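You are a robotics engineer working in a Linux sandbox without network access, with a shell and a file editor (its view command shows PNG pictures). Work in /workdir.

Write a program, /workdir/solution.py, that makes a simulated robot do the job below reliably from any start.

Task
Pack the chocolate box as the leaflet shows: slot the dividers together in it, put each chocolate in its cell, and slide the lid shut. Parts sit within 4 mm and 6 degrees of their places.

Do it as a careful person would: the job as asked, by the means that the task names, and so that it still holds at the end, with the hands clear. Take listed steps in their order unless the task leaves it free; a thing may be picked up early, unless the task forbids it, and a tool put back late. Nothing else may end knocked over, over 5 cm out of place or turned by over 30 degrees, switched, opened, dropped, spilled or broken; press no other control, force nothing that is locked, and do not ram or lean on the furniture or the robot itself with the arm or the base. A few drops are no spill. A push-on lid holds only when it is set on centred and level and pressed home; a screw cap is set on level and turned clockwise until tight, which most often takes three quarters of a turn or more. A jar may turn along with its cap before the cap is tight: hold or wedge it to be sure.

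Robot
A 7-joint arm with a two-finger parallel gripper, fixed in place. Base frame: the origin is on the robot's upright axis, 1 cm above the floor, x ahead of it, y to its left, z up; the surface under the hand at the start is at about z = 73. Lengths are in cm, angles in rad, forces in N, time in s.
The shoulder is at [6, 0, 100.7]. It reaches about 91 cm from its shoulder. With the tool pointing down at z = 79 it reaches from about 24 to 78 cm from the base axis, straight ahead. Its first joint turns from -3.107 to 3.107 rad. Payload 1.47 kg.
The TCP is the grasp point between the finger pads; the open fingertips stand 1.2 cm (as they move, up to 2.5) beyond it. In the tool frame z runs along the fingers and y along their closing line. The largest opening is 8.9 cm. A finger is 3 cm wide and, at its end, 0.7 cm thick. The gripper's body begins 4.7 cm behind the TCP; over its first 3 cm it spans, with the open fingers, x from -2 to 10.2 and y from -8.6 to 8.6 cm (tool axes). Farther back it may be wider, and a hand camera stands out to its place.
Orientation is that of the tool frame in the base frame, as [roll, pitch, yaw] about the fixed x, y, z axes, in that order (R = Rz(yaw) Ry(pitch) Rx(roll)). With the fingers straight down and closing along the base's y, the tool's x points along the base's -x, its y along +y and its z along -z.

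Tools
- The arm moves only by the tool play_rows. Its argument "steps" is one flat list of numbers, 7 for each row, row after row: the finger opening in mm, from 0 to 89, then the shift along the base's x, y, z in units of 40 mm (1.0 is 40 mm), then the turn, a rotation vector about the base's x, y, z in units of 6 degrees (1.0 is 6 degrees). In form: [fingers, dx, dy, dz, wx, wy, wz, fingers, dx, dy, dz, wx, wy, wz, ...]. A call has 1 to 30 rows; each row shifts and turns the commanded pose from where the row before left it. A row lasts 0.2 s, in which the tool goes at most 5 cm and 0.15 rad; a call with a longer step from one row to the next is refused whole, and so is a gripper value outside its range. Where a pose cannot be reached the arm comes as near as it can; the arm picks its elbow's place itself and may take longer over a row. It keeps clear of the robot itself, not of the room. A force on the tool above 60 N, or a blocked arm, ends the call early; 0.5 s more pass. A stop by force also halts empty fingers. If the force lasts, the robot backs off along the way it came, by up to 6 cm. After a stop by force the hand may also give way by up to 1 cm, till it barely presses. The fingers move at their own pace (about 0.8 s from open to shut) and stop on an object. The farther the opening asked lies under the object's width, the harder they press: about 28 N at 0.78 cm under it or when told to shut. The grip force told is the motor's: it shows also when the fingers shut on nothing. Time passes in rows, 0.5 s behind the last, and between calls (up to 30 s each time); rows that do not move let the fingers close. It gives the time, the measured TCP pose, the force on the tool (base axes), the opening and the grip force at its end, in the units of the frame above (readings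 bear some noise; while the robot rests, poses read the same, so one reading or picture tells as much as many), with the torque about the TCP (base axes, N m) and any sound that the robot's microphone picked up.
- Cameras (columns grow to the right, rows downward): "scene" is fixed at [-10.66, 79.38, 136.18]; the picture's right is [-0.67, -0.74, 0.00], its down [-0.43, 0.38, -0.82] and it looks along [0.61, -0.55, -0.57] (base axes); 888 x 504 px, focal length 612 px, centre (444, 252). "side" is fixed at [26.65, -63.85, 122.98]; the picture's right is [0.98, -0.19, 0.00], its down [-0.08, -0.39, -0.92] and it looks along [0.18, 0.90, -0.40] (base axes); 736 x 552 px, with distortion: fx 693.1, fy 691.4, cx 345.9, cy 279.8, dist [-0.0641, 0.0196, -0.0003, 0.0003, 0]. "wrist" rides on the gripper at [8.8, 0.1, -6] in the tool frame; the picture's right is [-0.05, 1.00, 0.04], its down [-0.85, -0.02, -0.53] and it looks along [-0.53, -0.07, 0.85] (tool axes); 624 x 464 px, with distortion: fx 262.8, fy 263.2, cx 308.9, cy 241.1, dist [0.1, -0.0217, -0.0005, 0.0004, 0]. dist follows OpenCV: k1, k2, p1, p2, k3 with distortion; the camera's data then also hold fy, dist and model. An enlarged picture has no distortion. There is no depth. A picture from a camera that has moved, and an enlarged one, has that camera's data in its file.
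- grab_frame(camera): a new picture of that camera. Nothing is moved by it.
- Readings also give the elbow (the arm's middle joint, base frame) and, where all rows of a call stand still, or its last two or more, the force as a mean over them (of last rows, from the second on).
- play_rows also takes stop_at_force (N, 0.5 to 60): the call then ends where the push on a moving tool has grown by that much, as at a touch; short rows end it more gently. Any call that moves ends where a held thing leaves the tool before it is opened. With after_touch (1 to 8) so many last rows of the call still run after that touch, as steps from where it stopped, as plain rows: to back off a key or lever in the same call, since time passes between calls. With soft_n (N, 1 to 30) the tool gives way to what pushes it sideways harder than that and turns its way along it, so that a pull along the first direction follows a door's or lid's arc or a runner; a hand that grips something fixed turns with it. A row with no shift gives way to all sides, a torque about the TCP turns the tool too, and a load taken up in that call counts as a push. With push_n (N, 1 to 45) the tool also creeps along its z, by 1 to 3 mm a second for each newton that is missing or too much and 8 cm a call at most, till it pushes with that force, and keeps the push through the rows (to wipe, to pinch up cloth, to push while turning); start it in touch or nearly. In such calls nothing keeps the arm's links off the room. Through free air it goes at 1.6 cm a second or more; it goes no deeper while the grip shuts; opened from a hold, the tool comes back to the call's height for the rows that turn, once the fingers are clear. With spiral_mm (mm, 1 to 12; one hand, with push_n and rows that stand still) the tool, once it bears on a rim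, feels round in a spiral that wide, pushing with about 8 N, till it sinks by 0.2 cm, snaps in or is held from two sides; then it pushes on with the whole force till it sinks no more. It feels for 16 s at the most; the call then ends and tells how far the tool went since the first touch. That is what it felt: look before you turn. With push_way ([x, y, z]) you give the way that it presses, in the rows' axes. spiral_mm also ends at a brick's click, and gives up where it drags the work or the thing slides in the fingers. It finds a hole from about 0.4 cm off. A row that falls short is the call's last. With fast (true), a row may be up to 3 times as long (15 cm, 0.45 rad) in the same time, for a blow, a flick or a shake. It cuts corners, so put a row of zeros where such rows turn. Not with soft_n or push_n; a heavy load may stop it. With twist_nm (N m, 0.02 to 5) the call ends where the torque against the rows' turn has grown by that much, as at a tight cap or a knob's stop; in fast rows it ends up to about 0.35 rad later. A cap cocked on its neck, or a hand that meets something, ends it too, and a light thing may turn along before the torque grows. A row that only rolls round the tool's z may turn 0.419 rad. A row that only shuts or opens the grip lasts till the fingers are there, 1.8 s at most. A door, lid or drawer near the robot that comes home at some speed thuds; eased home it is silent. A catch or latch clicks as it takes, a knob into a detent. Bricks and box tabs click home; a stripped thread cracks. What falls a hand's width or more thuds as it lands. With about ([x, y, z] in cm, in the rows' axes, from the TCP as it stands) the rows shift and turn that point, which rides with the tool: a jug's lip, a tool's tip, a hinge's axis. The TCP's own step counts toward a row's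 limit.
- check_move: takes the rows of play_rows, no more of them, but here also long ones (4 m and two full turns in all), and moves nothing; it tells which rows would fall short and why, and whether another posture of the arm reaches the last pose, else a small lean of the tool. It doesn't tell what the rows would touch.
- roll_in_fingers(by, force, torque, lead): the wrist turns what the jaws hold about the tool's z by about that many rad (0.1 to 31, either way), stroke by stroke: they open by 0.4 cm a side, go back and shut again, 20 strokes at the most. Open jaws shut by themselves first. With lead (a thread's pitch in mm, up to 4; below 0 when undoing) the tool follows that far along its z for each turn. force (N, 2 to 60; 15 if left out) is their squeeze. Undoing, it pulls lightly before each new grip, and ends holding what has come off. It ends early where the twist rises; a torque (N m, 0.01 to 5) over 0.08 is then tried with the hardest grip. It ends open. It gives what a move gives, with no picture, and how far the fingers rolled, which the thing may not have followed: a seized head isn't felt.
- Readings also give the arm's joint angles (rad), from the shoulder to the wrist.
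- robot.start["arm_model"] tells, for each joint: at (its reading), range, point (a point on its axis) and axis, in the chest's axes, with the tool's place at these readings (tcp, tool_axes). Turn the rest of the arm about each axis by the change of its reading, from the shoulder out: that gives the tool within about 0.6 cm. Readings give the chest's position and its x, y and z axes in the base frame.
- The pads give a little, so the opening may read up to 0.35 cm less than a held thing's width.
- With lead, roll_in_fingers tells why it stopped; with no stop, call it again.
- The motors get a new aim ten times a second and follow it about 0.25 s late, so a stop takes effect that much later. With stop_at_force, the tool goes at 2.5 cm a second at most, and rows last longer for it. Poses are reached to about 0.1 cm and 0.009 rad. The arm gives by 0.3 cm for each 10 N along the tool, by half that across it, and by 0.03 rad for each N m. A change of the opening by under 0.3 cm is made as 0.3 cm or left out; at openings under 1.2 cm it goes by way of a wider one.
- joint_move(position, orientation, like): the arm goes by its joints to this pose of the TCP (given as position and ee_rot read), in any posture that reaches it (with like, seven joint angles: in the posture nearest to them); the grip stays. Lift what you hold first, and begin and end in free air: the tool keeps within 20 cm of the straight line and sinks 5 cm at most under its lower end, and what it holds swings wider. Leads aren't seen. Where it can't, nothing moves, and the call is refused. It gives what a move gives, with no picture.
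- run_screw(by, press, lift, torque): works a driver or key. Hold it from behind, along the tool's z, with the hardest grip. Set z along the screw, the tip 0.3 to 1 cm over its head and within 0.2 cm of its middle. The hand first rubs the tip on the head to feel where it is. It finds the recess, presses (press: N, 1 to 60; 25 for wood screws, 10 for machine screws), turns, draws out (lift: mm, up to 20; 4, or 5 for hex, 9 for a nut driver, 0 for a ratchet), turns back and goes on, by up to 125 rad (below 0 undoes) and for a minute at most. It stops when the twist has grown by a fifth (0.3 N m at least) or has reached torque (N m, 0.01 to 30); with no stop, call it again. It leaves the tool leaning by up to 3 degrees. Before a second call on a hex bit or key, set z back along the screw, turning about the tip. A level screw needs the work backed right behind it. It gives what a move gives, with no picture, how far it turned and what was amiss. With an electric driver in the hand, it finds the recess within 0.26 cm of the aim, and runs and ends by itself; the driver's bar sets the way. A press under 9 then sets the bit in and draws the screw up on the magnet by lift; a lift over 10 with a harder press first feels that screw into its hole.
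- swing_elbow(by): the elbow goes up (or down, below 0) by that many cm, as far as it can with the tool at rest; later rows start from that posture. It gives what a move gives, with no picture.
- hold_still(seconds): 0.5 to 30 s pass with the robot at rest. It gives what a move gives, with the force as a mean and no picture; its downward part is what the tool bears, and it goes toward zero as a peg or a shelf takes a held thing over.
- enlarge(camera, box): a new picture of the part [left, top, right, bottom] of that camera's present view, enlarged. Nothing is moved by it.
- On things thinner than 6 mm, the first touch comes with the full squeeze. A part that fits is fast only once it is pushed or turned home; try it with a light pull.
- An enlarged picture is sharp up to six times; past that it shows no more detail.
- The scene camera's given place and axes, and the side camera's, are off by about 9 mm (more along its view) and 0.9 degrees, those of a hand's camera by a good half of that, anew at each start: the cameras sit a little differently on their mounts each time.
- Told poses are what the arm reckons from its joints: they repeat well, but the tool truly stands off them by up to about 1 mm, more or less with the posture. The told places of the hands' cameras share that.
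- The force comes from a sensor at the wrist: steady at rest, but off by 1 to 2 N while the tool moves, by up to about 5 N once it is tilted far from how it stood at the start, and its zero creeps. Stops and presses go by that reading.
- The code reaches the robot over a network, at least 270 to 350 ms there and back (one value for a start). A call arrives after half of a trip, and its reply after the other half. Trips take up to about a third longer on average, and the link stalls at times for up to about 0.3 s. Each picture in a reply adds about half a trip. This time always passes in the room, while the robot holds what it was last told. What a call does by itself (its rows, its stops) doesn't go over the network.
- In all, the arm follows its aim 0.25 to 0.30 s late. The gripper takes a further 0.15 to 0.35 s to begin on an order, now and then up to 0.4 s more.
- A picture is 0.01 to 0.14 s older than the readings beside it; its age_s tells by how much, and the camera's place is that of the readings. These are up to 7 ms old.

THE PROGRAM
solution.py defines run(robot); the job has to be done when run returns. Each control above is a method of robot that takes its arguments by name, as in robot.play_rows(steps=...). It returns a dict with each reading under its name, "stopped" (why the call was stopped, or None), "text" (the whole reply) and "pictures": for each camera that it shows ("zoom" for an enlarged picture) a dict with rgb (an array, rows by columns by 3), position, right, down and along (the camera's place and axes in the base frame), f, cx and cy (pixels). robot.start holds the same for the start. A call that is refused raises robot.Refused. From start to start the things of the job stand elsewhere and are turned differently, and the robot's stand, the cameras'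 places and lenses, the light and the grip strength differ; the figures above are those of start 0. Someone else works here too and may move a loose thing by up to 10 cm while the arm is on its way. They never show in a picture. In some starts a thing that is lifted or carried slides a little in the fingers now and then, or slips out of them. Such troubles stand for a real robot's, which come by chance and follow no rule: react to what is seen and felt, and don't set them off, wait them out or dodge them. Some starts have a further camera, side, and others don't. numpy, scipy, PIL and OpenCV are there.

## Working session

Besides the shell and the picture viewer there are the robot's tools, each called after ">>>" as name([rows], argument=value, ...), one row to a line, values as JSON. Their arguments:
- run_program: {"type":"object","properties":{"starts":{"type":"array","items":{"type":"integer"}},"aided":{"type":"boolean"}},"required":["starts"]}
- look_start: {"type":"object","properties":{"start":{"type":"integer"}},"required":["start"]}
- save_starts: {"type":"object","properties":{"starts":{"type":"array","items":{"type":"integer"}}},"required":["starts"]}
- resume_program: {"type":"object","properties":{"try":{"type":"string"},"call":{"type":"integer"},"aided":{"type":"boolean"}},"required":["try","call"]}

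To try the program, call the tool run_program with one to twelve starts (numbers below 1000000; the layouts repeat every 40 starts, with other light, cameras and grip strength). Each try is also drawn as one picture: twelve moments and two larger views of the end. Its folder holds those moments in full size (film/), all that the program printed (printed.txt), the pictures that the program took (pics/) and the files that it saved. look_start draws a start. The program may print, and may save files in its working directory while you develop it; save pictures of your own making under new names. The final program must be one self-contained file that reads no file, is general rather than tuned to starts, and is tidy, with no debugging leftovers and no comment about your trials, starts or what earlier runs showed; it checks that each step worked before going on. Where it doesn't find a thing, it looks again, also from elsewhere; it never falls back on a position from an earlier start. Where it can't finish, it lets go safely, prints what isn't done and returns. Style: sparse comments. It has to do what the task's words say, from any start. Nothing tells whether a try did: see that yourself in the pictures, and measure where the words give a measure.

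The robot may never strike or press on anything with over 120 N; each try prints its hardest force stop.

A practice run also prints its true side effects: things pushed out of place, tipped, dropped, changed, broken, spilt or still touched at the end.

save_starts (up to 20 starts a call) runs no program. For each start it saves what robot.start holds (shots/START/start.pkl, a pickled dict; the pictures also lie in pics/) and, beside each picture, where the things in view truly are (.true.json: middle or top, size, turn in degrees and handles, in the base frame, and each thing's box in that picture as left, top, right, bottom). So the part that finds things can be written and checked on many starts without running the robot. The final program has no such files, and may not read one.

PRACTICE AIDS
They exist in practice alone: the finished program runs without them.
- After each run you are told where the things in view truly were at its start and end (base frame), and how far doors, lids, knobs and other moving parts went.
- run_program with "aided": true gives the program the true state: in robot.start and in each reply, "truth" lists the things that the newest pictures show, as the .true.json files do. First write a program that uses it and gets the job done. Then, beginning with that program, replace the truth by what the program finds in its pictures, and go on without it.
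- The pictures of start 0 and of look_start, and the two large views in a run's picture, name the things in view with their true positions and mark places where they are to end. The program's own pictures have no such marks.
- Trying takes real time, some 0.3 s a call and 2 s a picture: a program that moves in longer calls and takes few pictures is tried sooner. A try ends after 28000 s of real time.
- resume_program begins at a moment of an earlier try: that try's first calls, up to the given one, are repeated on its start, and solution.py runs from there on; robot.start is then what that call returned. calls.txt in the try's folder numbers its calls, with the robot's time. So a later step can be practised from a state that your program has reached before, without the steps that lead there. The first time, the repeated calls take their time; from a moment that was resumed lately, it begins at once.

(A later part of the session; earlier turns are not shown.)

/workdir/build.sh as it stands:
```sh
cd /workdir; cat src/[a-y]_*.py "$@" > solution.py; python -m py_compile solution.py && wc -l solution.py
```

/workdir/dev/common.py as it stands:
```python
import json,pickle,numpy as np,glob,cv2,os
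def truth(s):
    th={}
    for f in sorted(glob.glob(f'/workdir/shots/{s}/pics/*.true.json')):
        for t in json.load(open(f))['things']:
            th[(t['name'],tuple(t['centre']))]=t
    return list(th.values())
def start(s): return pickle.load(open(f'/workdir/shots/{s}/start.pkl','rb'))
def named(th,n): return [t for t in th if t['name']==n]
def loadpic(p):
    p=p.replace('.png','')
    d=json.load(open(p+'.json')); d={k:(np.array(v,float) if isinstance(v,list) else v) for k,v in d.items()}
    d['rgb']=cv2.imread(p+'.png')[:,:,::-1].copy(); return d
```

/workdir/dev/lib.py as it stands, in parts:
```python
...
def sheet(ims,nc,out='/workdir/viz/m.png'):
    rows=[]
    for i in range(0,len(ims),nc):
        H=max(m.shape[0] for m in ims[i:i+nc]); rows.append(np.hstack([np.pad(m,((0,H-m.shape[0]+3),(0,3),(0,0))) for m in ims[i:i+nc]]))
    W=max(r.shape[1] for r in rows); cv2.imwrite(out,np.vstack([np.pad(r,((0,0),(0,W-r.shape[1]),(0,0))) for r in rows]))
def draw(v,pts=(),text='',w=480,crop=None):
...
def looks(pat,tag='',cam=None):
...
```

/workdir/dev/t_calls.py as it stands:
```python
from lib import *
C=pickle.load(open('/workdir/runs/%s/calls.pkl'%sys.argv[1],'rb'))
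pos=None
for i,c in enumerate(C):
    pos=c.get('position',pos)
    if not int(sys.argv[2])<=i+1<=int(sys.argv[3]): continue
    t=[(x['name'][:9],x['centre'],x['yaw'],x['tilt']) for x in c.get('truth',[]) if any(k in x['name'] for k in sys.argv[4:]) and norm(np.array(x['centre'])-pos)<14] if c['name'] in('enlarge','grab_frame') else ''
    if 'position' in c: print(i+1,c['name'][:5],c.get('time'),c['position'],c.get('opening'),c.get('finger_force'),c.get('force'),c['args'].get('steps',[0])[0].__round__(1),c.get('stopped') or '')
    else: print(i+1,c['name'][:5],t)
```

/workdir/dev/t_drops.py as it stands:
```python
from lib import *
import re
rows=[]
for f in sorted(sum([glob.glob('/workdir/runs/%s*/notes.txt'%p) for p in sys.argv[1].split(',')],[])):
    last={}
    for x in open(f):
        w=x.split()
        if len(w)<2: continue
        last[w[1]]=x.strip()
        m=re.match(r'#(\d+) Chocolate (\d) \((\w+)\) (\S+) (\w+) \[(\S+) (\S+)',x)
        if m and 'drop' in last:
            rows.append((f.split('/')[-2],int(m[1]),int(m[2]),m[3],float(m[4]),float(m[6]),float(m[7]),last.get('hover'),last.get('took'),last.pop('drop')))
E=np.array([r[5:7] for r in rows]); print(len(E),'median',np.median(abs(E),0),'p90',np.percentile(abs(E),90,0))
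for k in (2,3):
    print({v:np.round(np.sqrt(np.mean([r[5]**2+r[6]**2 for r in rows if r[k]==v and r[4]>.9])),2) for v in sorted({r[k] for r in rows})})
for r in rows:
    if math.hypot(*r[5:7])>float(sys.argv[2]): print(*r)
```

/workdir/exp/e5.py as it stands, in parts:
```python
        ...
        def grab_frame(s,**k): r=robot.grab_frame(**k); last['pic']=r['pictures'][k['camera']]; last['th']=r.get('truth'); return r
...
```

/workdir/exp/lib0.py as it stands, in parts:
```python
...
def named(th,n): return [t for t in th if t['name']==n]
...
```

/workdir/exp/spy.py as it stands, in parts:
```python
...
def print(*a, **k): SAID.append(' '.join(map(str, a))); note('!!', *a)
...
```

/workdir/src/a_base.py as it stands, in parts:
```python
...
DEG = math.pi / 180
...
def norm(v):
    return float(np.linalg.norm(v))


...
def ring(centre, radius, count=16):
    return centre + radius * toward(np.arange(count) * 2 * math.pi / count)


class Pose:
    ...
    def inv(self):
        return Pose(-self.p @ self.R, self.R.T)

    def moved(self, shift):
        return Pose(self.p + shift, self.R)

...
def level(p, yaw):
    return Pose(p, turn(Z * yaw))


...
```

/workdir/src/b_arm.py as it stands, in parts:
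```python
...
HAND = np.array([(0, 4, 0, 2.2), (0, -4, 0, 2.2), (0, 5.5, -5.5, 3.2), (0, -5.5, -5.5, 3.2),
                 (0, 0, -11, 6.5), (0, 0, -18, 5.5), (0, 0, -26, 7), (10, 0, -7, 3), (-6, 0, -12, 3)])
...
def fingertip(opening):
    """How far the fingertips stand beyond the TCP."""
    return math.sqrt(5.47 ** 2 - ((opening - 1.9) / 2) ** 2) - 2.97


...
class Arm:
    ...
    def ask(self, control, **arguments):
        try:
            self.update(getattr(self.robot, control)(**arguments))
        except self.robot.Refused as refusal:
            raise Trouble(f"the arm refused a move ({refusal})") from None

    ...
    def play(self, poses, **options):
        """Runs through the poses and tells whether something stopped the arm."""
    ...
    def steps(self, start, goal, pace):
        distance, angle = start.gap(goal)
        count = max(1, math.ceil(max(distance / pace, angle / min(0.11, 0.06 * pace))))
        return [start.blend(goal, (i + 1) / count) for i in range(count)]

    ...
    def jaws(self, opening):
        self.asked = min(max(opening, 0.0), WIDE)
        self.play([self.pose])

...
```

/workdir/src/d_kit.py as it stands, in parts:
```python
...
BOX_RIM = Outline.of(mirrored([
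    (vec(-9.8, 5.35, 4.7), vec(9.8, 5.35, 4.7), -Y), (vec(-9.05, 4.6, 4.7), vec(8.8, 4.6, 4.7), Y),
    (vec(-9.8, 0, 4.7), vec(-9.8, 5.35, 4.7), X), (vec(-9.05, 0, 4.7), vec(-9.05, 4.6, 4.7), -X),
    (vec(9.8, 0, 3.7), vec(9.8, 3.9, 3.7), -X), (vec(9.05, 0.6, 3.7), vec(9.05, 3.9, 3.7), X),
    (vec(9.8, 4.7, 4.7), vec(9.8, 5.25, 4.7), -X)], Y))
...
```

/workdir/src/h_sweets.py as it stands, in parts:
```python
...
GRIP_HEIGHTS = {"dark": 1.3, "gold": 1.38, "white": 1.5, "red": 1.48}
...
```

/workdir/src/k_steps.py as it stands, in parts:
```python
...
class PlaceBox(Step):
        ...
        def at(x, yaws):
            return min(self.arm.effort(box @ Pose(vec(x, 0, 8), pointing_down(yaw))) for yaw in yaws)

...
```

```bash
cd /workdir/dev && python judge.py 028 3; for s in 24 27; do grep -A200 "lid grip" ../runs/028_start$s/notes.txt | grep -v aligned | head -24 | cut -c1-140; done; python t_drops.py 028 0.27 | tail -14
```

```text
028_start21 OK  div 0.08/0 choc 0.25/0 lid 0.01/0
028_start23 OK  div 0.15/0 choc 0.19/0 lid 0.12/0
028_start24 BAD div 0.10/0 choc 0.36/0 lid 9.73/1
     #131 !! Short divider 3: the part slipped out of the fingers.
     #389 !! The lid: the fingers did not get hold of the part.
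     #429 !! The lid: the fingers did not get hold of the part.
028_start25 BAD div 0.13/0 choc 0.41/0 lid 0.07/0
     #399 box searched 0.96 [6.00 -6.95 0.003]
028_start26 OK  div 0.09/0 choc 0.30/0 lid 0.09/0
     #336 dragged [1.50 0.60 3.80] None
028_start27 BAD div 0.16/0 choc 0.60/0 lid 9.50/1
     #168 !! Chocolate 1 (red): the fingers did not get hold of the part.
     #240 !! Chocolate 4 (dark): the chocolate is no longer where it was.
     #480 !! Not done from this step on. The lid: it did not work after several attempts.
028_start28 OK  div 0.11/1 choc 0.35/0 lid 0.05/0
     #393 box searched 1.00 [7.48 -4.82 -0.03]
028_start29 OK  div 0.15/0 choc 0.29/0 lid 0.05/0
028_start30 OK  div 0.11/1 choc 0.17/0 lid 0.09/0
028_start31 OK  div 0.13/1 choc 0.28/0 lid 0.07/0
028_start32 OK  div 0.06/0 choc 0.19/0 lid 0.08/0
028_start33 OK  div 0.09/0 choc 0.22/0 lid 0.07/0
     #248 !! Chocolate 5 (gold): the chocolate is no longer where it was.
     #365 !! lid blocked 0.16 0.22
#350 lid grip 1.12 5.00 0 0.72
#352 hover 0.97
#355 took 1.32 1.12 27.40 [0.016 -0.05 0.019]
#359 lid in hand 1 2 1.00 [-0.013 -0.16 -0.03] [-0.006 0.003 0.005]
#361 lid in hand 2 2 0.98 [-0.10 0.03 0.08] [0.014 0.005 -0.000]
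#365 lid in hand 1 2 1.00 [0.13 0.005 -0.10] [-0.010 -0.005 -0.001]
#367 lid in hand 2 2 0.97 [-0.08 0.004 0.06] [0.013 0.005 0.001]
#370 shoved 0.95 [-0.05 0.018 0.000] -0.06
#373 shoved 0.94 [-0.016 -0.001 0.000] -0.04
#376 shoved 0.94 [-0.002 -0.005 0.000] -0.05
#380 box 1.00 [-0.04 0.04 0.03]
#380 lid at 0.000 0.03
#384 lid 0.67
#384 lid grip 1.12 0.000 0 0.71
#386 hover 0.73
#389 took 0.000 1.12 21.40 [0.03 0.04 0.014]
#389 !! The lid: the fingers did not get hold of the part.
#389 at [40.92 50.34 80.16] 718.70 None
#393 box 1.00 [0.014 -0.007 -0.009]
#393 lid at 0.000 0.03
#398 lid 0.62
#403 lid 0.43
#413 lid 0.25
#424 lid 0.67
#350 lid grip 1.11 0.000 0 0.11
#353 hover 1.00
#356 took 1.28 1.11 27.90 [0.08 0.05 -0.05]
#360 lid in hand 1 2 0.94 [-0.10 -0.11 -0.08] [-0.013 -0.000 0.005]
#362 lid in hand 2 2 0.84 [-0.14 0.08 0.06] [0.010 0.011 -0.003]
#365 lid in hand 1 2 0.97 [0.11 0.07 0.07] [-0.004 -0.001 -0.006]
#367 lid in hand 2 2 0.84 [-0.09 -0.08 -0.10] [0.003 0.001 0.004]
#370 shoved 0.91 [-0.20 0.02 0.000] 0.05
#373 shoved 0.96 [0.006 0.009 0.000] 0.02
#376 shoved 0.95 [-0.44 -0.08 0.000] -0.57
#380 box 1.00 [0.008 0.02 -0.02]
#380 lid at 0.000 0.09
#384 lid 0.84
#384 lid grip 1.11 0.000 0 1.11
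#386 hover 0.80
#390 took 1.28 1.11 28.20 [-0.005 0.07 0.003]
#395 box 1.00 [-0.02 0.02 0.02]
#395 lid at 0.09 8.27
#399 lid 0.84
#399 lid grip 1.11 0.000 0 1.06
#401 hover 0.80
#403 took 1.28 1.11 27.40 [-0.06 0.06 -0.007]
#408 box 1.00 [-0.03 0.002 0.008]
#408 lid at 0.12 7.91
96 median [0.04 0.06] p90 [0.14  0.155]
{1: 0.18, 2: 0.16, 3: 0.1, 4: 0.21, 5: 0.09, 6: 0.13, 7: 0.09, 8: 0.14}
{'dark': 0.18, 'gold': 0.1, 'red': 0.14, 'white': 0.15}
028_start24 255 4 dark 1.0 0.18 0.21 #241 hover 1.00 [-0.020 -0.06 0.000] 0.000 #244 took 2.52 2.61 9.20 [0.011 -0.007 0.04] #251 drop [0.013 -0.03 0.016] None 10.30 0.000 1.44 1.05
028_start26 205 2 white 1.0 -0.24 -0.19 #191 hover 1.00 [-0.12 -0.003 0.000] 0.000 #194 took 2.48 2.69 5.60 [-0.06 -0.04 0.011] #200 drop [-0.015 0.06 0.09] None 6.00 0.000 1.32 0.07
028_start27 192 1 red 1.0 -0.36 0.24 #178 hover 1.00 [-0.05 -0.06 0.000] 0.000 #180 took 2.44 2.58 7.00 [0.02 -0.10 -0.04] #188 drop [-0.03 0.002 0.08] None 7.50 2.20 1.48 -1.02
028_start27 264 4 dark 1.0 0.36 0.54 #250 hover 1.00 [-0.03 -0.03 0.000] 0.000 #253 took 2.56 2.58 9.90 [-0.02 -0.019 -0.02] #260 drop [0.004 0.04 0.08] None 9.90 2.50 1.48 1.07
028_start28 354 8 white 1.0 -0.29 0.13 #338 hover 0.86 [-0.05 -0.08 0.000] 0.000 #341 took 2.57 2.71 6.50 [0.02 -0.002 -0.005] #350 drop [0.03 -0.10 -0.05] None 6.20 0.10 1.36 1.03
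028_start31 199 2 white 1.0 -0.009 -0.28 #185 hover 1.00 [-0.11 0.006 0.000] 0.000 #188 took 2.49 2.60 9.30 [-0.03 -0.03 0.06] #194 drop [0.07 0.03 -0.02] None 9.20 0.10 1.24 0.03
```

```bash
cd /workdir/dev && python - <<'E'
from lib import *
ims=[]
for r in ('028_start24','028_start27'):
  for l in looks(r,'Lid'):
    if l.call in (380,382,384) : ims.append(draw(l.view,[],l.run+' %d'%l.call,480))
sheet(ims,3)
E
python t_calls.py 028_start27 254 264 dark;  python t_calls.py 028_start27 164 170 red; grep -h "^#[0-9]* drop" ../runs/028*/notes.txt | awk '{print $(NF-2)}' | sort -n | tail -12 | xargs; grep "Chocolate . " ../runs/028_start25/notes.txt | cut -c1-80
```

```text
254 play_ 460.4 [54.59, 33.45, 85.38] 2.56 10.5 [-0.2, -0.1, 0.2] 21.8 
255 play_ 463.9 [39.42, 58.42, 85.32] 2.56 10.5 [-0.5, -0.1, -0.2] 21.8 
256 grab_ [('dark choc', [40.2, 59.3, 83.2], -43.0, 0)]
257 play_ 466.2 [39.41, 58.47, 82.96] 2.56 10.5 [-0.6, -0.1, 0.3] 21.8 
258 play_ 468.0 [39.42, 58.57, 80.86] 2.56 10.1 [-0.6, 0.0, 0.3] 21.8 
259 play_ 469.4 [39.42, 58.45, 80.88] 2.56 9.9 [-0.3, 0.1, 0.3] 21.8 
260 play_ 470.6 [39.4, 58.53, 80.54] 2.56 9.9 [-0.7, 0.3, 2.5] 21.8 
261 play_ 472.4 [39.43, 58.44, 80.52] 2.96 0.8 [-0.4, -0.3, 2.3] 29.3 
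262 play_ 474.0 [39.34, 58.47, 85.21] 2.96 0.0 [-0.4, -0.2, 0.2] 29.3 
263 play_ 476.1 [36.48, 51.04, 91.0] 2.96 0.1 [-0.7, -0.1, 0.3] 29.3 
264 enlar []
164 play_ 286.6 [53.38, 35.55, 83.59] 3.44 0.0 [-0.5, -0.3, 0.3] 33.8 
165 enlar [('red foil ', [53.8, 28.3, 76.7], -142.0, 0), ('red foil ', [52.4, 35.2, 76.7], 171.0, 0)]
166 play_ 288.5 [53.46, 35.91, 83.58] 3.44 0.1 [-0.3, 0.0, 0.2] 33.8 
167 play_ 291.0 [53.47, 35.92, 79.74] 3.44 0.0 [-0.1, 0.0, -0.2] 33.8 
168 play_ 292.4 [53.53, 35.96, 79.89] 2.16 0.4 [0.3, 0.1, 2.3] 21.8 
169 play_ 293.8 [53.5, 35.94, 79.73] 3.36 0.1 [-0.3, 0.4, 0.0] 33.8 
170 play_ 295.4 [53.5, 35.91, 85.39] 3.36 0.1 [0.1, 0.0, 0.4] 33.8 
0.80 0.80 0.80 0.80 0.90 1.10 1.10 1.50 1.50 2.20 2.30 2.50
#192 Chocolate 1 (red) 1.00 True [-0.04 0.10 0.000]
#216 Chocolate 2 (white) 1.00 True [0.06 -0.000 0.000]
#237 Chocolate 3 (gold) 1.00 True [-0.11 0.001 0.000]
#255 Chocolate 4 (dark) 1.00 True [0.07 -0.015 0.000]
#277 Chocolate 5 (gold) 1.00 True [0.02 0.011 0.000]
#298 Chocolate 6 (dark) 1.00 True [0.24 -0.04 0.000]
#318 Chocolate 7 (red) 1.00 True [-0.003 -0.013 0.000]
#342 Chocolate 8 (white) 1.00 True [0.08 -0.06 0.000]
```

View /workdir/viz/m.png

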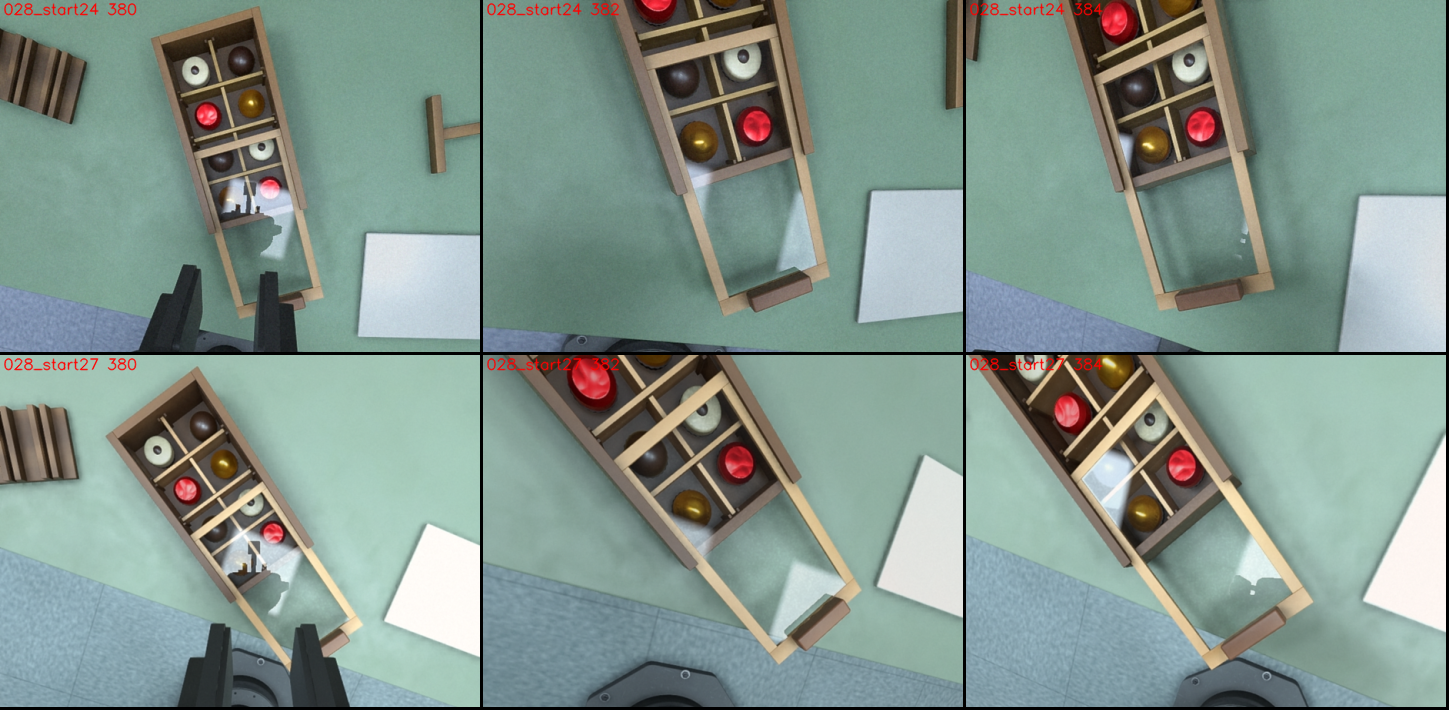

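```bash
cd /workdir/dev && cat > t_z.py <<'E'
from lib import *
for d in sorted(sum([glob.glob('/workdir/runs/%s*'%p) for p in sys.argv[1].split(',')],[])):
    C=pickle.load(open(d+'/calls.pkl','rb')); K=pickle.load(open(d+'/looks.pkl','rb'))
    th=[t for c in C[:60] for t in c.get('truth',[])]
    b=named(th,'chocolate box')[0]; s=max(b['size'])/19.6
    H={'dark':1.3,'gold':1.47,'whit':1.1,'red ':1.17}
    tb=np.mean([t['centre'][2]-(H[t['name'][:4]]+.6)*s for t in th if t['name'][:4] in H]+[b['centre'][2]-2.35*s]*20)
    bz=[k['box'][0][2]-tb for k in K if k['box'] and k['step'].startswith('Choc')]
    tips=[]; last=None
    for i,c in enumerate(C):
        if 'truth' in c and c['name']=='enlarge': last=c['truth']
        if c['name']=='play_rows' and len(c['args']['steps'])==7 and 20<c['args']['steps'][0]<25 and c['position'][2]<tb+6:
            p=C[i-1]; R=Rotation.from_euler('xyz',p['ee_rot']).as_matrix(); tip=np.array(p['position'])+R[:,2]*fingertip(2.8*s)
            t=min([t for t in last if t['name'][:4] in H],key=lambda t:norm(t['centre']-tip))
            tips.append('%s%.2f'%(t['name'][0],(tip[2]-tb-.6*s)/s-GRIP_HEIGHTS[t['name'].split()[0]]))
    print(d[-7:],'s %.3f %.3f'%(s,K[-1]['scale']-s),'table %.2f'%(K[-1]['table']-tb),'box z %.2f..%.2f'%(min(bz,default=0),max(bz,default=0)),' '.join(tips))
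E
python t_z.py 028
```

```text
start21 s 0.969 -0.007 table -0.06 box z -0.10..-0.04 r-0.01 w-0.11 g-0.07 d-0.03 g-0.16 d-0.09 r-0.00 w-0.08
start23 s 0.990 -0.005 table -0.00 box z -0.03..0.05 r-0.02 w-0.06 g0.02 d-0.06 g-0.08 d-0.08 r-0.00 w-0.13
start24 s 0.934 -0.001 table -0.06 box z -0.07..0.02 r-0.04 w-0.10 g-0.17 d-0.01 g-0.06 d-0.01 r-0.08 w-0.09
start25 s 0.959 -0.005 table -0.04 box z -0.06..0.04 r-0.09 w-0.11 g-0.04 d-0.00 g-0.04 d-0.00 r-0.06 w0.02
start26 s 0.964 -0.002 table -0.04 box z -0.05..0.03 r-0.03 w-0.07 g-0.09 d-0.01 g-0.06 d-0.06 r-0.04 w-0.11
start27 s 0.923 -0.002 table -0.22 box z -0.27..-0.18 r0.30 r-0.45 w-0.22 g-0.26 d-0.31 g-0.34 d-0.27 r-0.28 w-0.25
start28 s 0.969 -0.002 table -0.00 box z -0.04..0.09 r-0.05 w-0.05 g-0.02 d0.03 g-0.12 d-0.01 r-0.02 w-0.03
start29 s 0.985 -0.003 table 0.05 box z 0.04..0.10 r-0.00 w-0.01 g-0.02 d0.03 g0.04 d0.02 r0.05 w0.04
start30 s 0.995 -0.005 table -0.12 box z -0.16..-0.06 r-0.10 w-0.17 g-0.12 d-0.11 g-0.14 d-0.04 r-0.10 w-0.14
start31 s 0.934 -0.004 table -0.04 box z -0.09..0.03 r-0.00 w0.02 g0.00 d-0.01 g-0.11 d-0.00 r-0.13 w-0.10
start32 s 0.944 -0.001 table -0.07 box z -0.10..-0.01 r-0.08 w-0.12 g-0.11 d-0.13 g-0.01 d-0.14 r-0.05 w-0.07
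start33 s 0.985 -0.004 table -0.04 box z -0.04..0.06 r-0.06 w0.03 g-0.09 d-0.08 g-0.05 d0.05 r-0.08 w-0.05
```

```bash
cd /workdir/dev && for s in 25 28; do grep -A200 "lid grip" ../runs/028_start$s/notes.txt | grep -v "aligned\|in hand" | cut -c1-110; done; python t_calls.py 028_start25 388 409 lid box | cut -c1-170; grep -H "lid at" ../runs/028*/notes.txt | awk '{printf "%s ", $NF} END{print ""}'
```

```text
#346 lid grip 1.15 0.000 0 12.76
#348 hover 0.97
#351 took 1.36 1.15 27.50 [-0.03 0.04 0.04]
#376 shoved 0.92 [-0.19 -0.03 0.000] 0.34
#379 shoved 0.96 [-0.42 -0.07 0.000] 0.36
#382 shoved 0.95 [-1.94 -0.12 0.000] 0.53
#385 shoved 0.94 [-2.88 -0.11 0.000] 0.45
#389 box 1.00 [-0.03 -0.009 -0.007]
#389 lid at 1.00 12.05
#393 pushed [-1.00 -0.30 0.90] None
#397 box 0.38 [1.03 -0.96 -0.003]
#399 box searched 0.96 [6.00 -6.95 0.003]
#401 box 1.00 [0.04 -0.002 -0.017]
#401 lid at 1.00 8.57
#405 pushed [-1.90 0.40 0.90] None
#409 box 1.00 [0.33 -0.48 -0.003]
#409 lid at 0.96 -0.07
#409 !! The box is packed and its lid is shut.
#358 lid grip 1.16 0.000 0 3.94
#360 hover 0.97
#363 took 1.35 1.16 21.30 [-0.001 0.020 0.05]
#377 shoved 0.55 [0.000 0.000 0.000] 0.000
#378 shoved 0.55 [0.000 0.000 0.000] 0.000
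#379 shoved 0.55 [0.000 0.000 0.000] 0.000
#383 box 1.00 [0.45 -0.25 0.07]
#383 lid at 1.00 10.58
#387 pushed [-0.10 0.30 0.50] None
#391 box 0.39 [1.16 -0.78 -0.03]
#393 box searched 1.00 [7.48 -4.82 -0.03]
#395 box 1.00 [-0.014 -0.001 0.05]
#395 lid at 1.00 8.20
#399 pushed [-0.60 0.80 0.90] None
#403 box 1.00 [0.55 -0.35 -0.03]
#403 lid at 0.96 -0.02
#403 !! The box is packed and its lid is shut.
388 play_ 715.8 [34.82, 35.11, 97.33] 2.49 0.1 [-1.1, 0.3, 1.2] 24.5 
389 enlar []
390 play_ 719.3 [28.72, 50.68, 84.12] 2.75 0.0 [-1.1, -1.4, 0.9] 27.5 
391 play_ 721.6 [28.76, 50.66, 80.59] 2.75 0.0 [-0.8, -1.3, 1.5] 27.5 
392 play_ 724.2 [36.1, 41.72, 80.64] 2.79 0.3 [-0.8, -0.3, 1.3] 27.5 
393 play_ 726.3 [37.22, 40.41, 80.69] 2.79 0.5 [-1.0, -0.3, 0.9] 27.5 
394 play_ 727.6 [36.91, 40.83, 80.68] 2.75 0.1 [-0.8, -0.9, 1.0] 27.5 
395 play_ 729.0 [36.89, 40.85, 84.11] 2.75 0.1 [-0.8, -1.0, 1.1] 27.5 
396 play_ 731.5 [34.81, 35.14, 97.34] 2.75 0.0 [-1.1, 0.2, 1.1] 27.5 
397 enlar []
398 play_ 734.0 [37.34, 30.18, 101.16] 2.75 0.0 [-1.2, -0.1, 1.2] 27.5 
399 enlar []
400 play_ 736.7 [40.12, 28.96, 97.32] 2.75 0.0 [-1.0, 0.4, 1.7] 27.5 
401 enlar []
402 play_ 740.0 [36.93, 41.03, 84.09] 2.75 0.1 [-0.9, -1.1, 0.7] 27.5 
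403 play_ 742.2 [36.91, 40.9, 80.59] 2.75 0.0 [-0.7, -1.0, 1.0] 27.5 
404 play_ 744.5 [42.19, 34.79, 80.62] 2.75 0.1 [-1.2, -0.7, 1.1] 27.5 
405 play_ 746.6 [43.23, 33.4, 80.64] 2.79 0.4 [-1.9, 0.4, 0.9] 27.5 
406 play_ 747.8 [42.92, 33.85, 80.61] 2.75 0.1 [-0.8, -1.2, 0.5] 27.5 
407 play_ 749.3 [42.85, 33.91, 84.1] 2.75 0.0 [-0.6, -1.1, 1.0] 27.5 
408 play_ 751.9 [40.15, 28.94, 97.39] 2.75 0.0 [-1.0, -0.4, 1.5] 27.5 
409 enlar []
10.12 0.71 0.04 10.87 0.002 0.03 0.03 0.06 0.06 0.05 0.05 0.04 0.05 12.05 8.57 -0.07 0.06 8.28 8.62 0.04 0.09 8.27 7.91 0.07 7.91 8.29 7.92 7.91 10.58 8.20 -0.02 10.39 0.59 0.03 10.61 0.02 9.42 0.001 9.64 1.09 0.08 11.14 -0.04 
```

```bash
cd /workdir && cat > exp/rub.py <<'E'


class A(Arm):
    def __init__(self, robot):
        self.robot = robot; self.ask('hold_still', seconds=0.5); self.asked = 0
def run(robot):
    arm = A(robot)
    def st():
        th = robot.grab_frame(camera='scene')['truth']
        b = [t for t in th if t['name'] == 'chocolate box'][0]; l = [t for t in th if t['name'] == 'sliding lid'][0]
        box = level(b['centre'], b['yaw'] * DEG); return box, box.inv()(l['centre']), l['tilt'], l['yaw'] - b['yaw']
    box, l, *_ = st()
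    def go(d, pace, dz=0):
        nonlocal box, l
        arm.play(arm.steps(arm.pose, arm.pose.moved(-d * box.x + dz * Z), pace)); f = arm.reply['force']
        b2, l2, t, y = st(); print(d, pace, dz, 'shove %.1f' % ((box.p - b2.p) @ box.x), np.round(l2, 1), t, y, f); box, l = b2, l2
    go(3.3, .15); go(3, .15); go(-3, .15); go(3, .5); go(-3, .15); go(3, 1.7); go(-3, .15)
    arm.jaws(2.0); go(.4, .15)
    for p in (.15, .35, 1.5):
        go(3.5, p); go(-4.4, .15); go(.9, .15)
E
bash build.sh exp/rub.py; sed -n '374,378p' runs/028_start25/calls.txt | cut -c1-100
```

```text
1820 solution.py
374 694.2 s play_rows
375 694.6 s enlarge
376 695.1 s enlarge
377 697.9 s play_rows
378 698.3 s enlarge
```

>>> resume_program(try="028_start25", call=376, aided=true)

```text
start 25: the program ran to its end; ended at 776 s after 37 calls; force stops 0; side effects: the hand isn't clear of cb lid; picture: runs/029_start25/film.png
truly, at the start (base frame, cm): chocolate box middle [37.9, 40.7, 75.9], turned 58.0 degrees; long divider middle [26.4, 66.6, 75.0], turned 11.0 degrees; short divider middle [30.4, 58.5, 75.6], turned -152.0 degrees; short divider middle [30.3, 54.8, 75.6], turned -162.0 degrees; short divider middle [31.7, 53.0, 75.6], turned -157.0 degrees; dark chocolate truffle middle [60.3, 7.3, 75.5], turned -178.0 degrees; gold foil praline middle [50.7, 24.8, 75.6], turned -71.0 degrees; white chocolate praline middle [62.8, 14.3, 75.3], turned 129.0 degrees; red foil praline middle [57.6, 21.0, 75.4], turned -172.0 degrees; white chocolate praline middle [48.5, 20.4, 75.3], turned -26.0 degrees; red foil praline middle [52.5, 15.9, 75.4], turned 51.0 degrees; dark chocolate truffle middle [53.2, 11.7, 75.5], turned 33.0 degrees; gold foil praline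 middle [57.6, 15.9, 75.6], turned -49.0 degrees; sliding lid middle [67.7, 36.4, 75.7], turned -63.0 degrees; chocolate platter middle [56.0, 16.4, 74.0], turned -51.0 degrees
truly, at the end (base frame, cm): chocolate box middle [40.5, 36.4, 75.9], turned 129.0 degrees; long divider middle [40.5, 36.4, 75.5], turned 129.0 degrees; short divider middle [37.8, 39.9, 75.5], turned -141.0 degrees; short divider middle [40.6, 36.4, 75.5], turned -141.0 degrees; short divider middle [43.3, 32.9, 75.5], turned -141.0 degrees; dark chocolate truffle middle [43.0, 29.8, 75.4], turned -108.0 degrees; gold foil praline middle [40.2, 33.2, 75.5], turned -64.0 degrees; white chocolate praline middle [37.4, 36.7, 75.2], turned 148.0 degrees; red foil praline middle [34.6, 40.0, 75.3], turned 170.0 degrees; white chocolate praline middle [46.6, 32.6, 75.2], turned -62.0 degrees; red foil praline middle [43.7, 36.1, 75.3], turned 74.0 degrees; dark chocolate truffle middle [40.8, 39.7, 75.4], turned 2.0 degrees; gold foil praline middle [38.2, 43.0, 75.5], turned 17.0 degrees; sliding lid middle [29.8, 49.8, 77.6], turned 128.0 degrees; divider block middle [29.5, 58.1, 74.4], turned -67.0 degrees; chocolate box leaflet middle [53.2, 69.8, 88.0], turned -49.0 degrees
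3.3 0.15 0 shove 2.7 [16.6 -0.7  2.4] 1 -4.0 [-1.2, -1.3, -1.3]
3 0.15 0 shove 2.9 [16.5 -0.8  2.4] 1 -5.0 [-0.6, -1.5, -0.5]
-3 0.15 0 shove -1.8 [17.8 -0.4  2.4] 1 -3.0 [-0.7, -1.3, 0.1]
3 0.5 0 shove 0.8 [15.6 -0.3  2.4] 1 -3.0 [-1.6, -0.2, -0.5]
-3 0.15 0 shove -1.2 [17.4 -0.   2.4] 1 -1.0 [-0.7, -1.3, 0.0]
3 1.7 0 shove 0.6 [15.1 -0.2  2.4] 1 -2.0 [-0.9, -1.0, 0.1]
-3 0.15 0 shove -1.1 [17.  -0.1  2.4] 1 -1.0 [-0.7, -1.1, -0.2]
0.4 0.15 0 shove 0.0 [17.1 -0.2  1.8] 4 -1.0 [-0.9, -1.0, 1.1]
3.5 0.15 0 shove 0.0 [17.1 -0.2  1.8] 4 -1.0 [-0.8, -1.0, 0.9]
-4.4 0.15 0 shove 0.0 [17.1 -0.1  1.7] 4 -1.0 [-0.8, -1.0, 0.9]
0.9 0.15 0 shove 0.0 [17.1 -0.1  1.7] 4 -1.0 [-0.7, -1.1, 1.2]
3.5 0.35 0 shove 0.0 [17.1 -0.1  1.7] 4 -1.0 [-0.9, -1.2, 1.0]
-4.4 0.15 0 shove 0.0 [17.1 -0.1  1.7] 4 -1.0 [-0.9, -0.7, 0.7]
0.9 0.15 0 shove 0.0 [17.1 -0.1  1.7] 4 -1.0 [-1.1, -0.7, 0.8]
3.5 1.5 0 shove 0.0 [17.1 -0.1  1.7] 4 -1.0 [-0.6, -1.0, 1.0]
-4.4 0.15 0 shove 0.0 [17.1 -0.1  1.7] 4 -1.0 [-0.8, -1.3, 1.0]
0.9 0.15 0 shove 0.0 [17.1 -0.1  1.7] 4 -1.0 [-0.8, -0.7, 0.7]
```

```bash
cd /workdir/dev && cat > t_stroke.py <<'E'
from lib import *
import re
for d in sorted(sum([glob.glob('/workdir/runs/%s*'%p) for p in sys.argv[1].split(',')],[])):
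    C=pickle.load(open(d+'/calls.pkl','rb')); out=[]
    for x in open(d+'/notes.txt'):
        if ' shoved ' not in x and 'lid in hand' not in x: continue
        i=int(x.split()[0][1:])-1; j=i
        while 'position' not in C[j]: j-=1
        if 'in hand' in x: f0=np.array(C[j]['force']); continue
        th=C[i].get('truth',[]); b=named(th,'chocolate box'); l=named(th,'sliding lid')
        if not b or not l: continue
        s=max(b[0]['size'])/19.6; box=level(b[0]['centre'],b[0]['yaw']*DEG); p=box.inv()(l[0]['centre'])
        f=(np.array(C[j]['force'])-f0)@box.R
        out.append('d%.1f sh%.1f y%.1f f%.1f,%.1f,%.1f'%(19.175*s-p[0],-float(x.split()[3][1:]),p[1],*f))
    print(d[-11:],' | '.join(out[:4]))
E
python t_stroke.py 025,028
```

```text
025_start10 d-0.0 sh1.5 y-0.3 f0.3,0.2,-0.1 | d-2.3 sh-0.0 y-0.3 f-0.1,0.0,-0.1 | d-0.0 sh1.6 y-0.2 f0.2,0.1,0.0 | d-2.4 sh0.0 y-0.4 f0.0,0.1,-0.1
025_start11 d1.2 sh0.1 y-0.1 f-0.1,-0.1,-0.3 | d4.5 sh0.0 y-0.1 f0.0,0.1,0.3 | d7.8 sh0.1 y0.1 f0.1,0.1,0.1
025_start12 
025_start13 d1.6 sh0.0 y-0.0 f-0.2,0.1,-0.1 | d4.9 sh0.0 y0.0 f-0.2,0.2,0.2 | d8.0 sh0.0 y0.0 f-0.1,-0.1,-0.2
025_start14 d1.5 sh0.0 y0.2 f0.0,0.1,-0.3 | d4.9 sh0.0 y-0.0 f0.1,0.1,-0.7 | d8.1 sh0.0 y-0.0 f-0.1,0.4,-0.5
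025_start15 d1.3 sh0.3 y-0.1 f0.6,-0.1,-1.3 | d2.6 sh2.0 y-0.2 f-0.0,-0.4,-1.5 | d1.6 sh-3.8 y0.4 f-0.2,-0.4,-1.3 | d2.0 sh1.8 y-0.1 f-0.3,-0.4,-0.4
025_start16 d1.4 sh0.1 y0.2 f-0.0,-0.2,-0.4 | d4.7 sh0.0 y0.2 f0.3,-0.1,-0.1 | d7.9 sh0.0 y0.2 f0.2,-0.0,0.4
025_start17 d1.3 sh0.1 y-0.1 f-0.3,0.4,-0.5 | d4.7 sh0.0 y-0.1 f0.1,0.3,0.2 | d7.9 sh-0.0 y-0.0 f-0.2,0.1,0.1
025_start18 d1.2 sh0.2 y0.1 f0.1,-0.0,0.1 | d4.5 sh0.0 y0.1 f0.0,0.3,0.5 | d7.9 sh0.0 y0.0 f0.3,0.2,1.3
025_start19 d1.5 sh-0.1 y0.1 f0.0,0.0,0.4 | d4.8 sh-0.1 y0.1 f-0.1,-0.1,0.5 | d8.1 sh0.2 y0.1 f-0.2,-0.2,0.8
025_start20 d0.8 sh0.6 y-0.1 f0.2,0.2,-0.4 | d0.9 sh4.0 y-0.3 f-0.1,0.2,0.0 | d0.9 sh3.2 y-0.2 f0.4,0.1,0.2 | d2.8 sh1.8 y-0.5 f0.5,0.4,0.2
/025_start9 d1.4 sh0.0 y-0.0 f-0.0,-0.4,0.1 | d4.7 sh-0.0 y0.1 f-0.0,0.1,-0.2 | d8.0 sh0.0 y-0.0 f0.1,-0.3,0.1
028_start21 d1.6 sh0.1 y0.2 f-0.2,-0.2,-0.4 | d4.8 sh-0.0 y-0.1 f-0.1,0.4,-0.4 | d8.1 sh0.0 y-0.1 f-0.3,0.0,-0.3
028_start23 d1.2 sh0.3 y0.0 f-0.2,-0.1,0.1 | d4.6 sh0.0 y-0.0 f-0.3,-0.2,0.0 | d7.8 sh0.0 y0.0 f0.1,-0.4,2.6
028_start24 d1.2 sh0.1 y-0.1 f-0.3,0.3,0.4 | d4.6 sh0.0 y-0.1 f-0.2,0.3,0.5 | d7.9 sh0.0 y-0.1 f-0.2,0.2,0.7
028_start25 d1.2 sh0.2 y0.0 f-0.5,0.4,-0.9 | d4.1 sh0.4 y-0.1 f0.3,0.7,0.0 | d5.4 sh1.9 y-0.1 f0.7,-0.6,0.3 | d6.0 sh2.9 y-0.1 f0.4,-0.2,1.4
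028_start26 d0.8 sh0.7 y-0.1 f0.6,0.5,-1.5 | d1.1 sh3.1 y-0.6 f-0.4,0.1,-2.1 | d1.1 sh3.2 y-0.6 f0.6,0.3,-1.8 | d3.0 sh1.4 y-0.3 f0.5,0.1,0.0
028_start27 d1.3 sh0.2 y-0.2 f0.5,0.2,-0.2 | d4.6 sh-0.0 y-0.1 f0.1,0.3,0.0 | d7.4 sh0.4 y0.1 f0.2,0.3,0.5
028_start28 d1.6 sh-0.0 y0.2 f0.1,-0.1,-0.8 | d4.9 sh-0.0 y0.2 f0.2,0.0,0.8 | d7.7 sh-0.0 y0.1 f-0.3,0.1,1.6
028_start29 d1.6 sh0.0 y0.2 f-0.1,-0.1,0.5 | d4.8 sh-0.0 y0.2 f0.2,-0.3,0.4 | d8.2 sh0.0 y0.1 f0.5,-0.2,0.2
028_start30 d1.5 sh-0.0 y0.2 f-0.2,-0.4,-0.4 | d4.8 sh0.0 y0.1 f-0.2,-0.2,-0.1 | d8.0 sh0.0 y0.1 f-0.2,-0.1,-0.6
028_start31 d1.5 sh0.1 y-0.1 f0.3,0.1,0.0 | d4.9 sh0.0 y-0.2 f0.3,0.1,0.1 | d8.1 sh0.0 y-0.1 f0.4,0.3,1.2
028_start32 d1.5 sh-0.0 y0.0 f0.3,0.5,0.4 | d4.7 sh0.0 y0.1 f0.1,-0.0,0.5 | d8.2 sh0.0 y-0.0 f0.1,0.5,0.5
028_start33 d0.1 sh1.3 y0.2 f1.3,0.0,0.1 | d-2.5 sh0.2 y0.4 f0.4,-0.2,-0.3 | d1.5 sh0.0 y-0.1 f0.8,0.2,-1.3 | d4.8 sh-0.2 y-0.1 f0.0,-0.1,-0.2
```

```bash
cd /workdir/dev && grep -A12 "lid grip" ../runs/028_start28/notes.txt | grep aligned | head -3; python - <<'E'
from lib import *
ims=[]
for r in ('028_start28','025_start10','025_start20','028_start26','028_start33'):
  seen=set()
  for l in looks(r,'Lid.in_hand+from_afar'):
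    if l.cam in seen: continue
    seen.add(l.cam); v=l.view
    pts=np.vstack([l.tool(b[:3])+b[3]*(ring(0,1,24)[:,:2]@(v.pose.x,v.pose.y)) for b in HAND])
    ims.append(draw(v,[BOX_RIM.at(l.box,l.scale).points,pts],l.run+' %s %d'%(l.cam,l.call),440))
sheet(ims[:9],3)
E
```

```text
#370 aligned scene 0.40 [-0.04 0.05 0.13]
#371 aligned side 0.39 [0.08 0.54 0.94]
#375 aligned scene 0.46 [-0.41 0.36 0.52]
```

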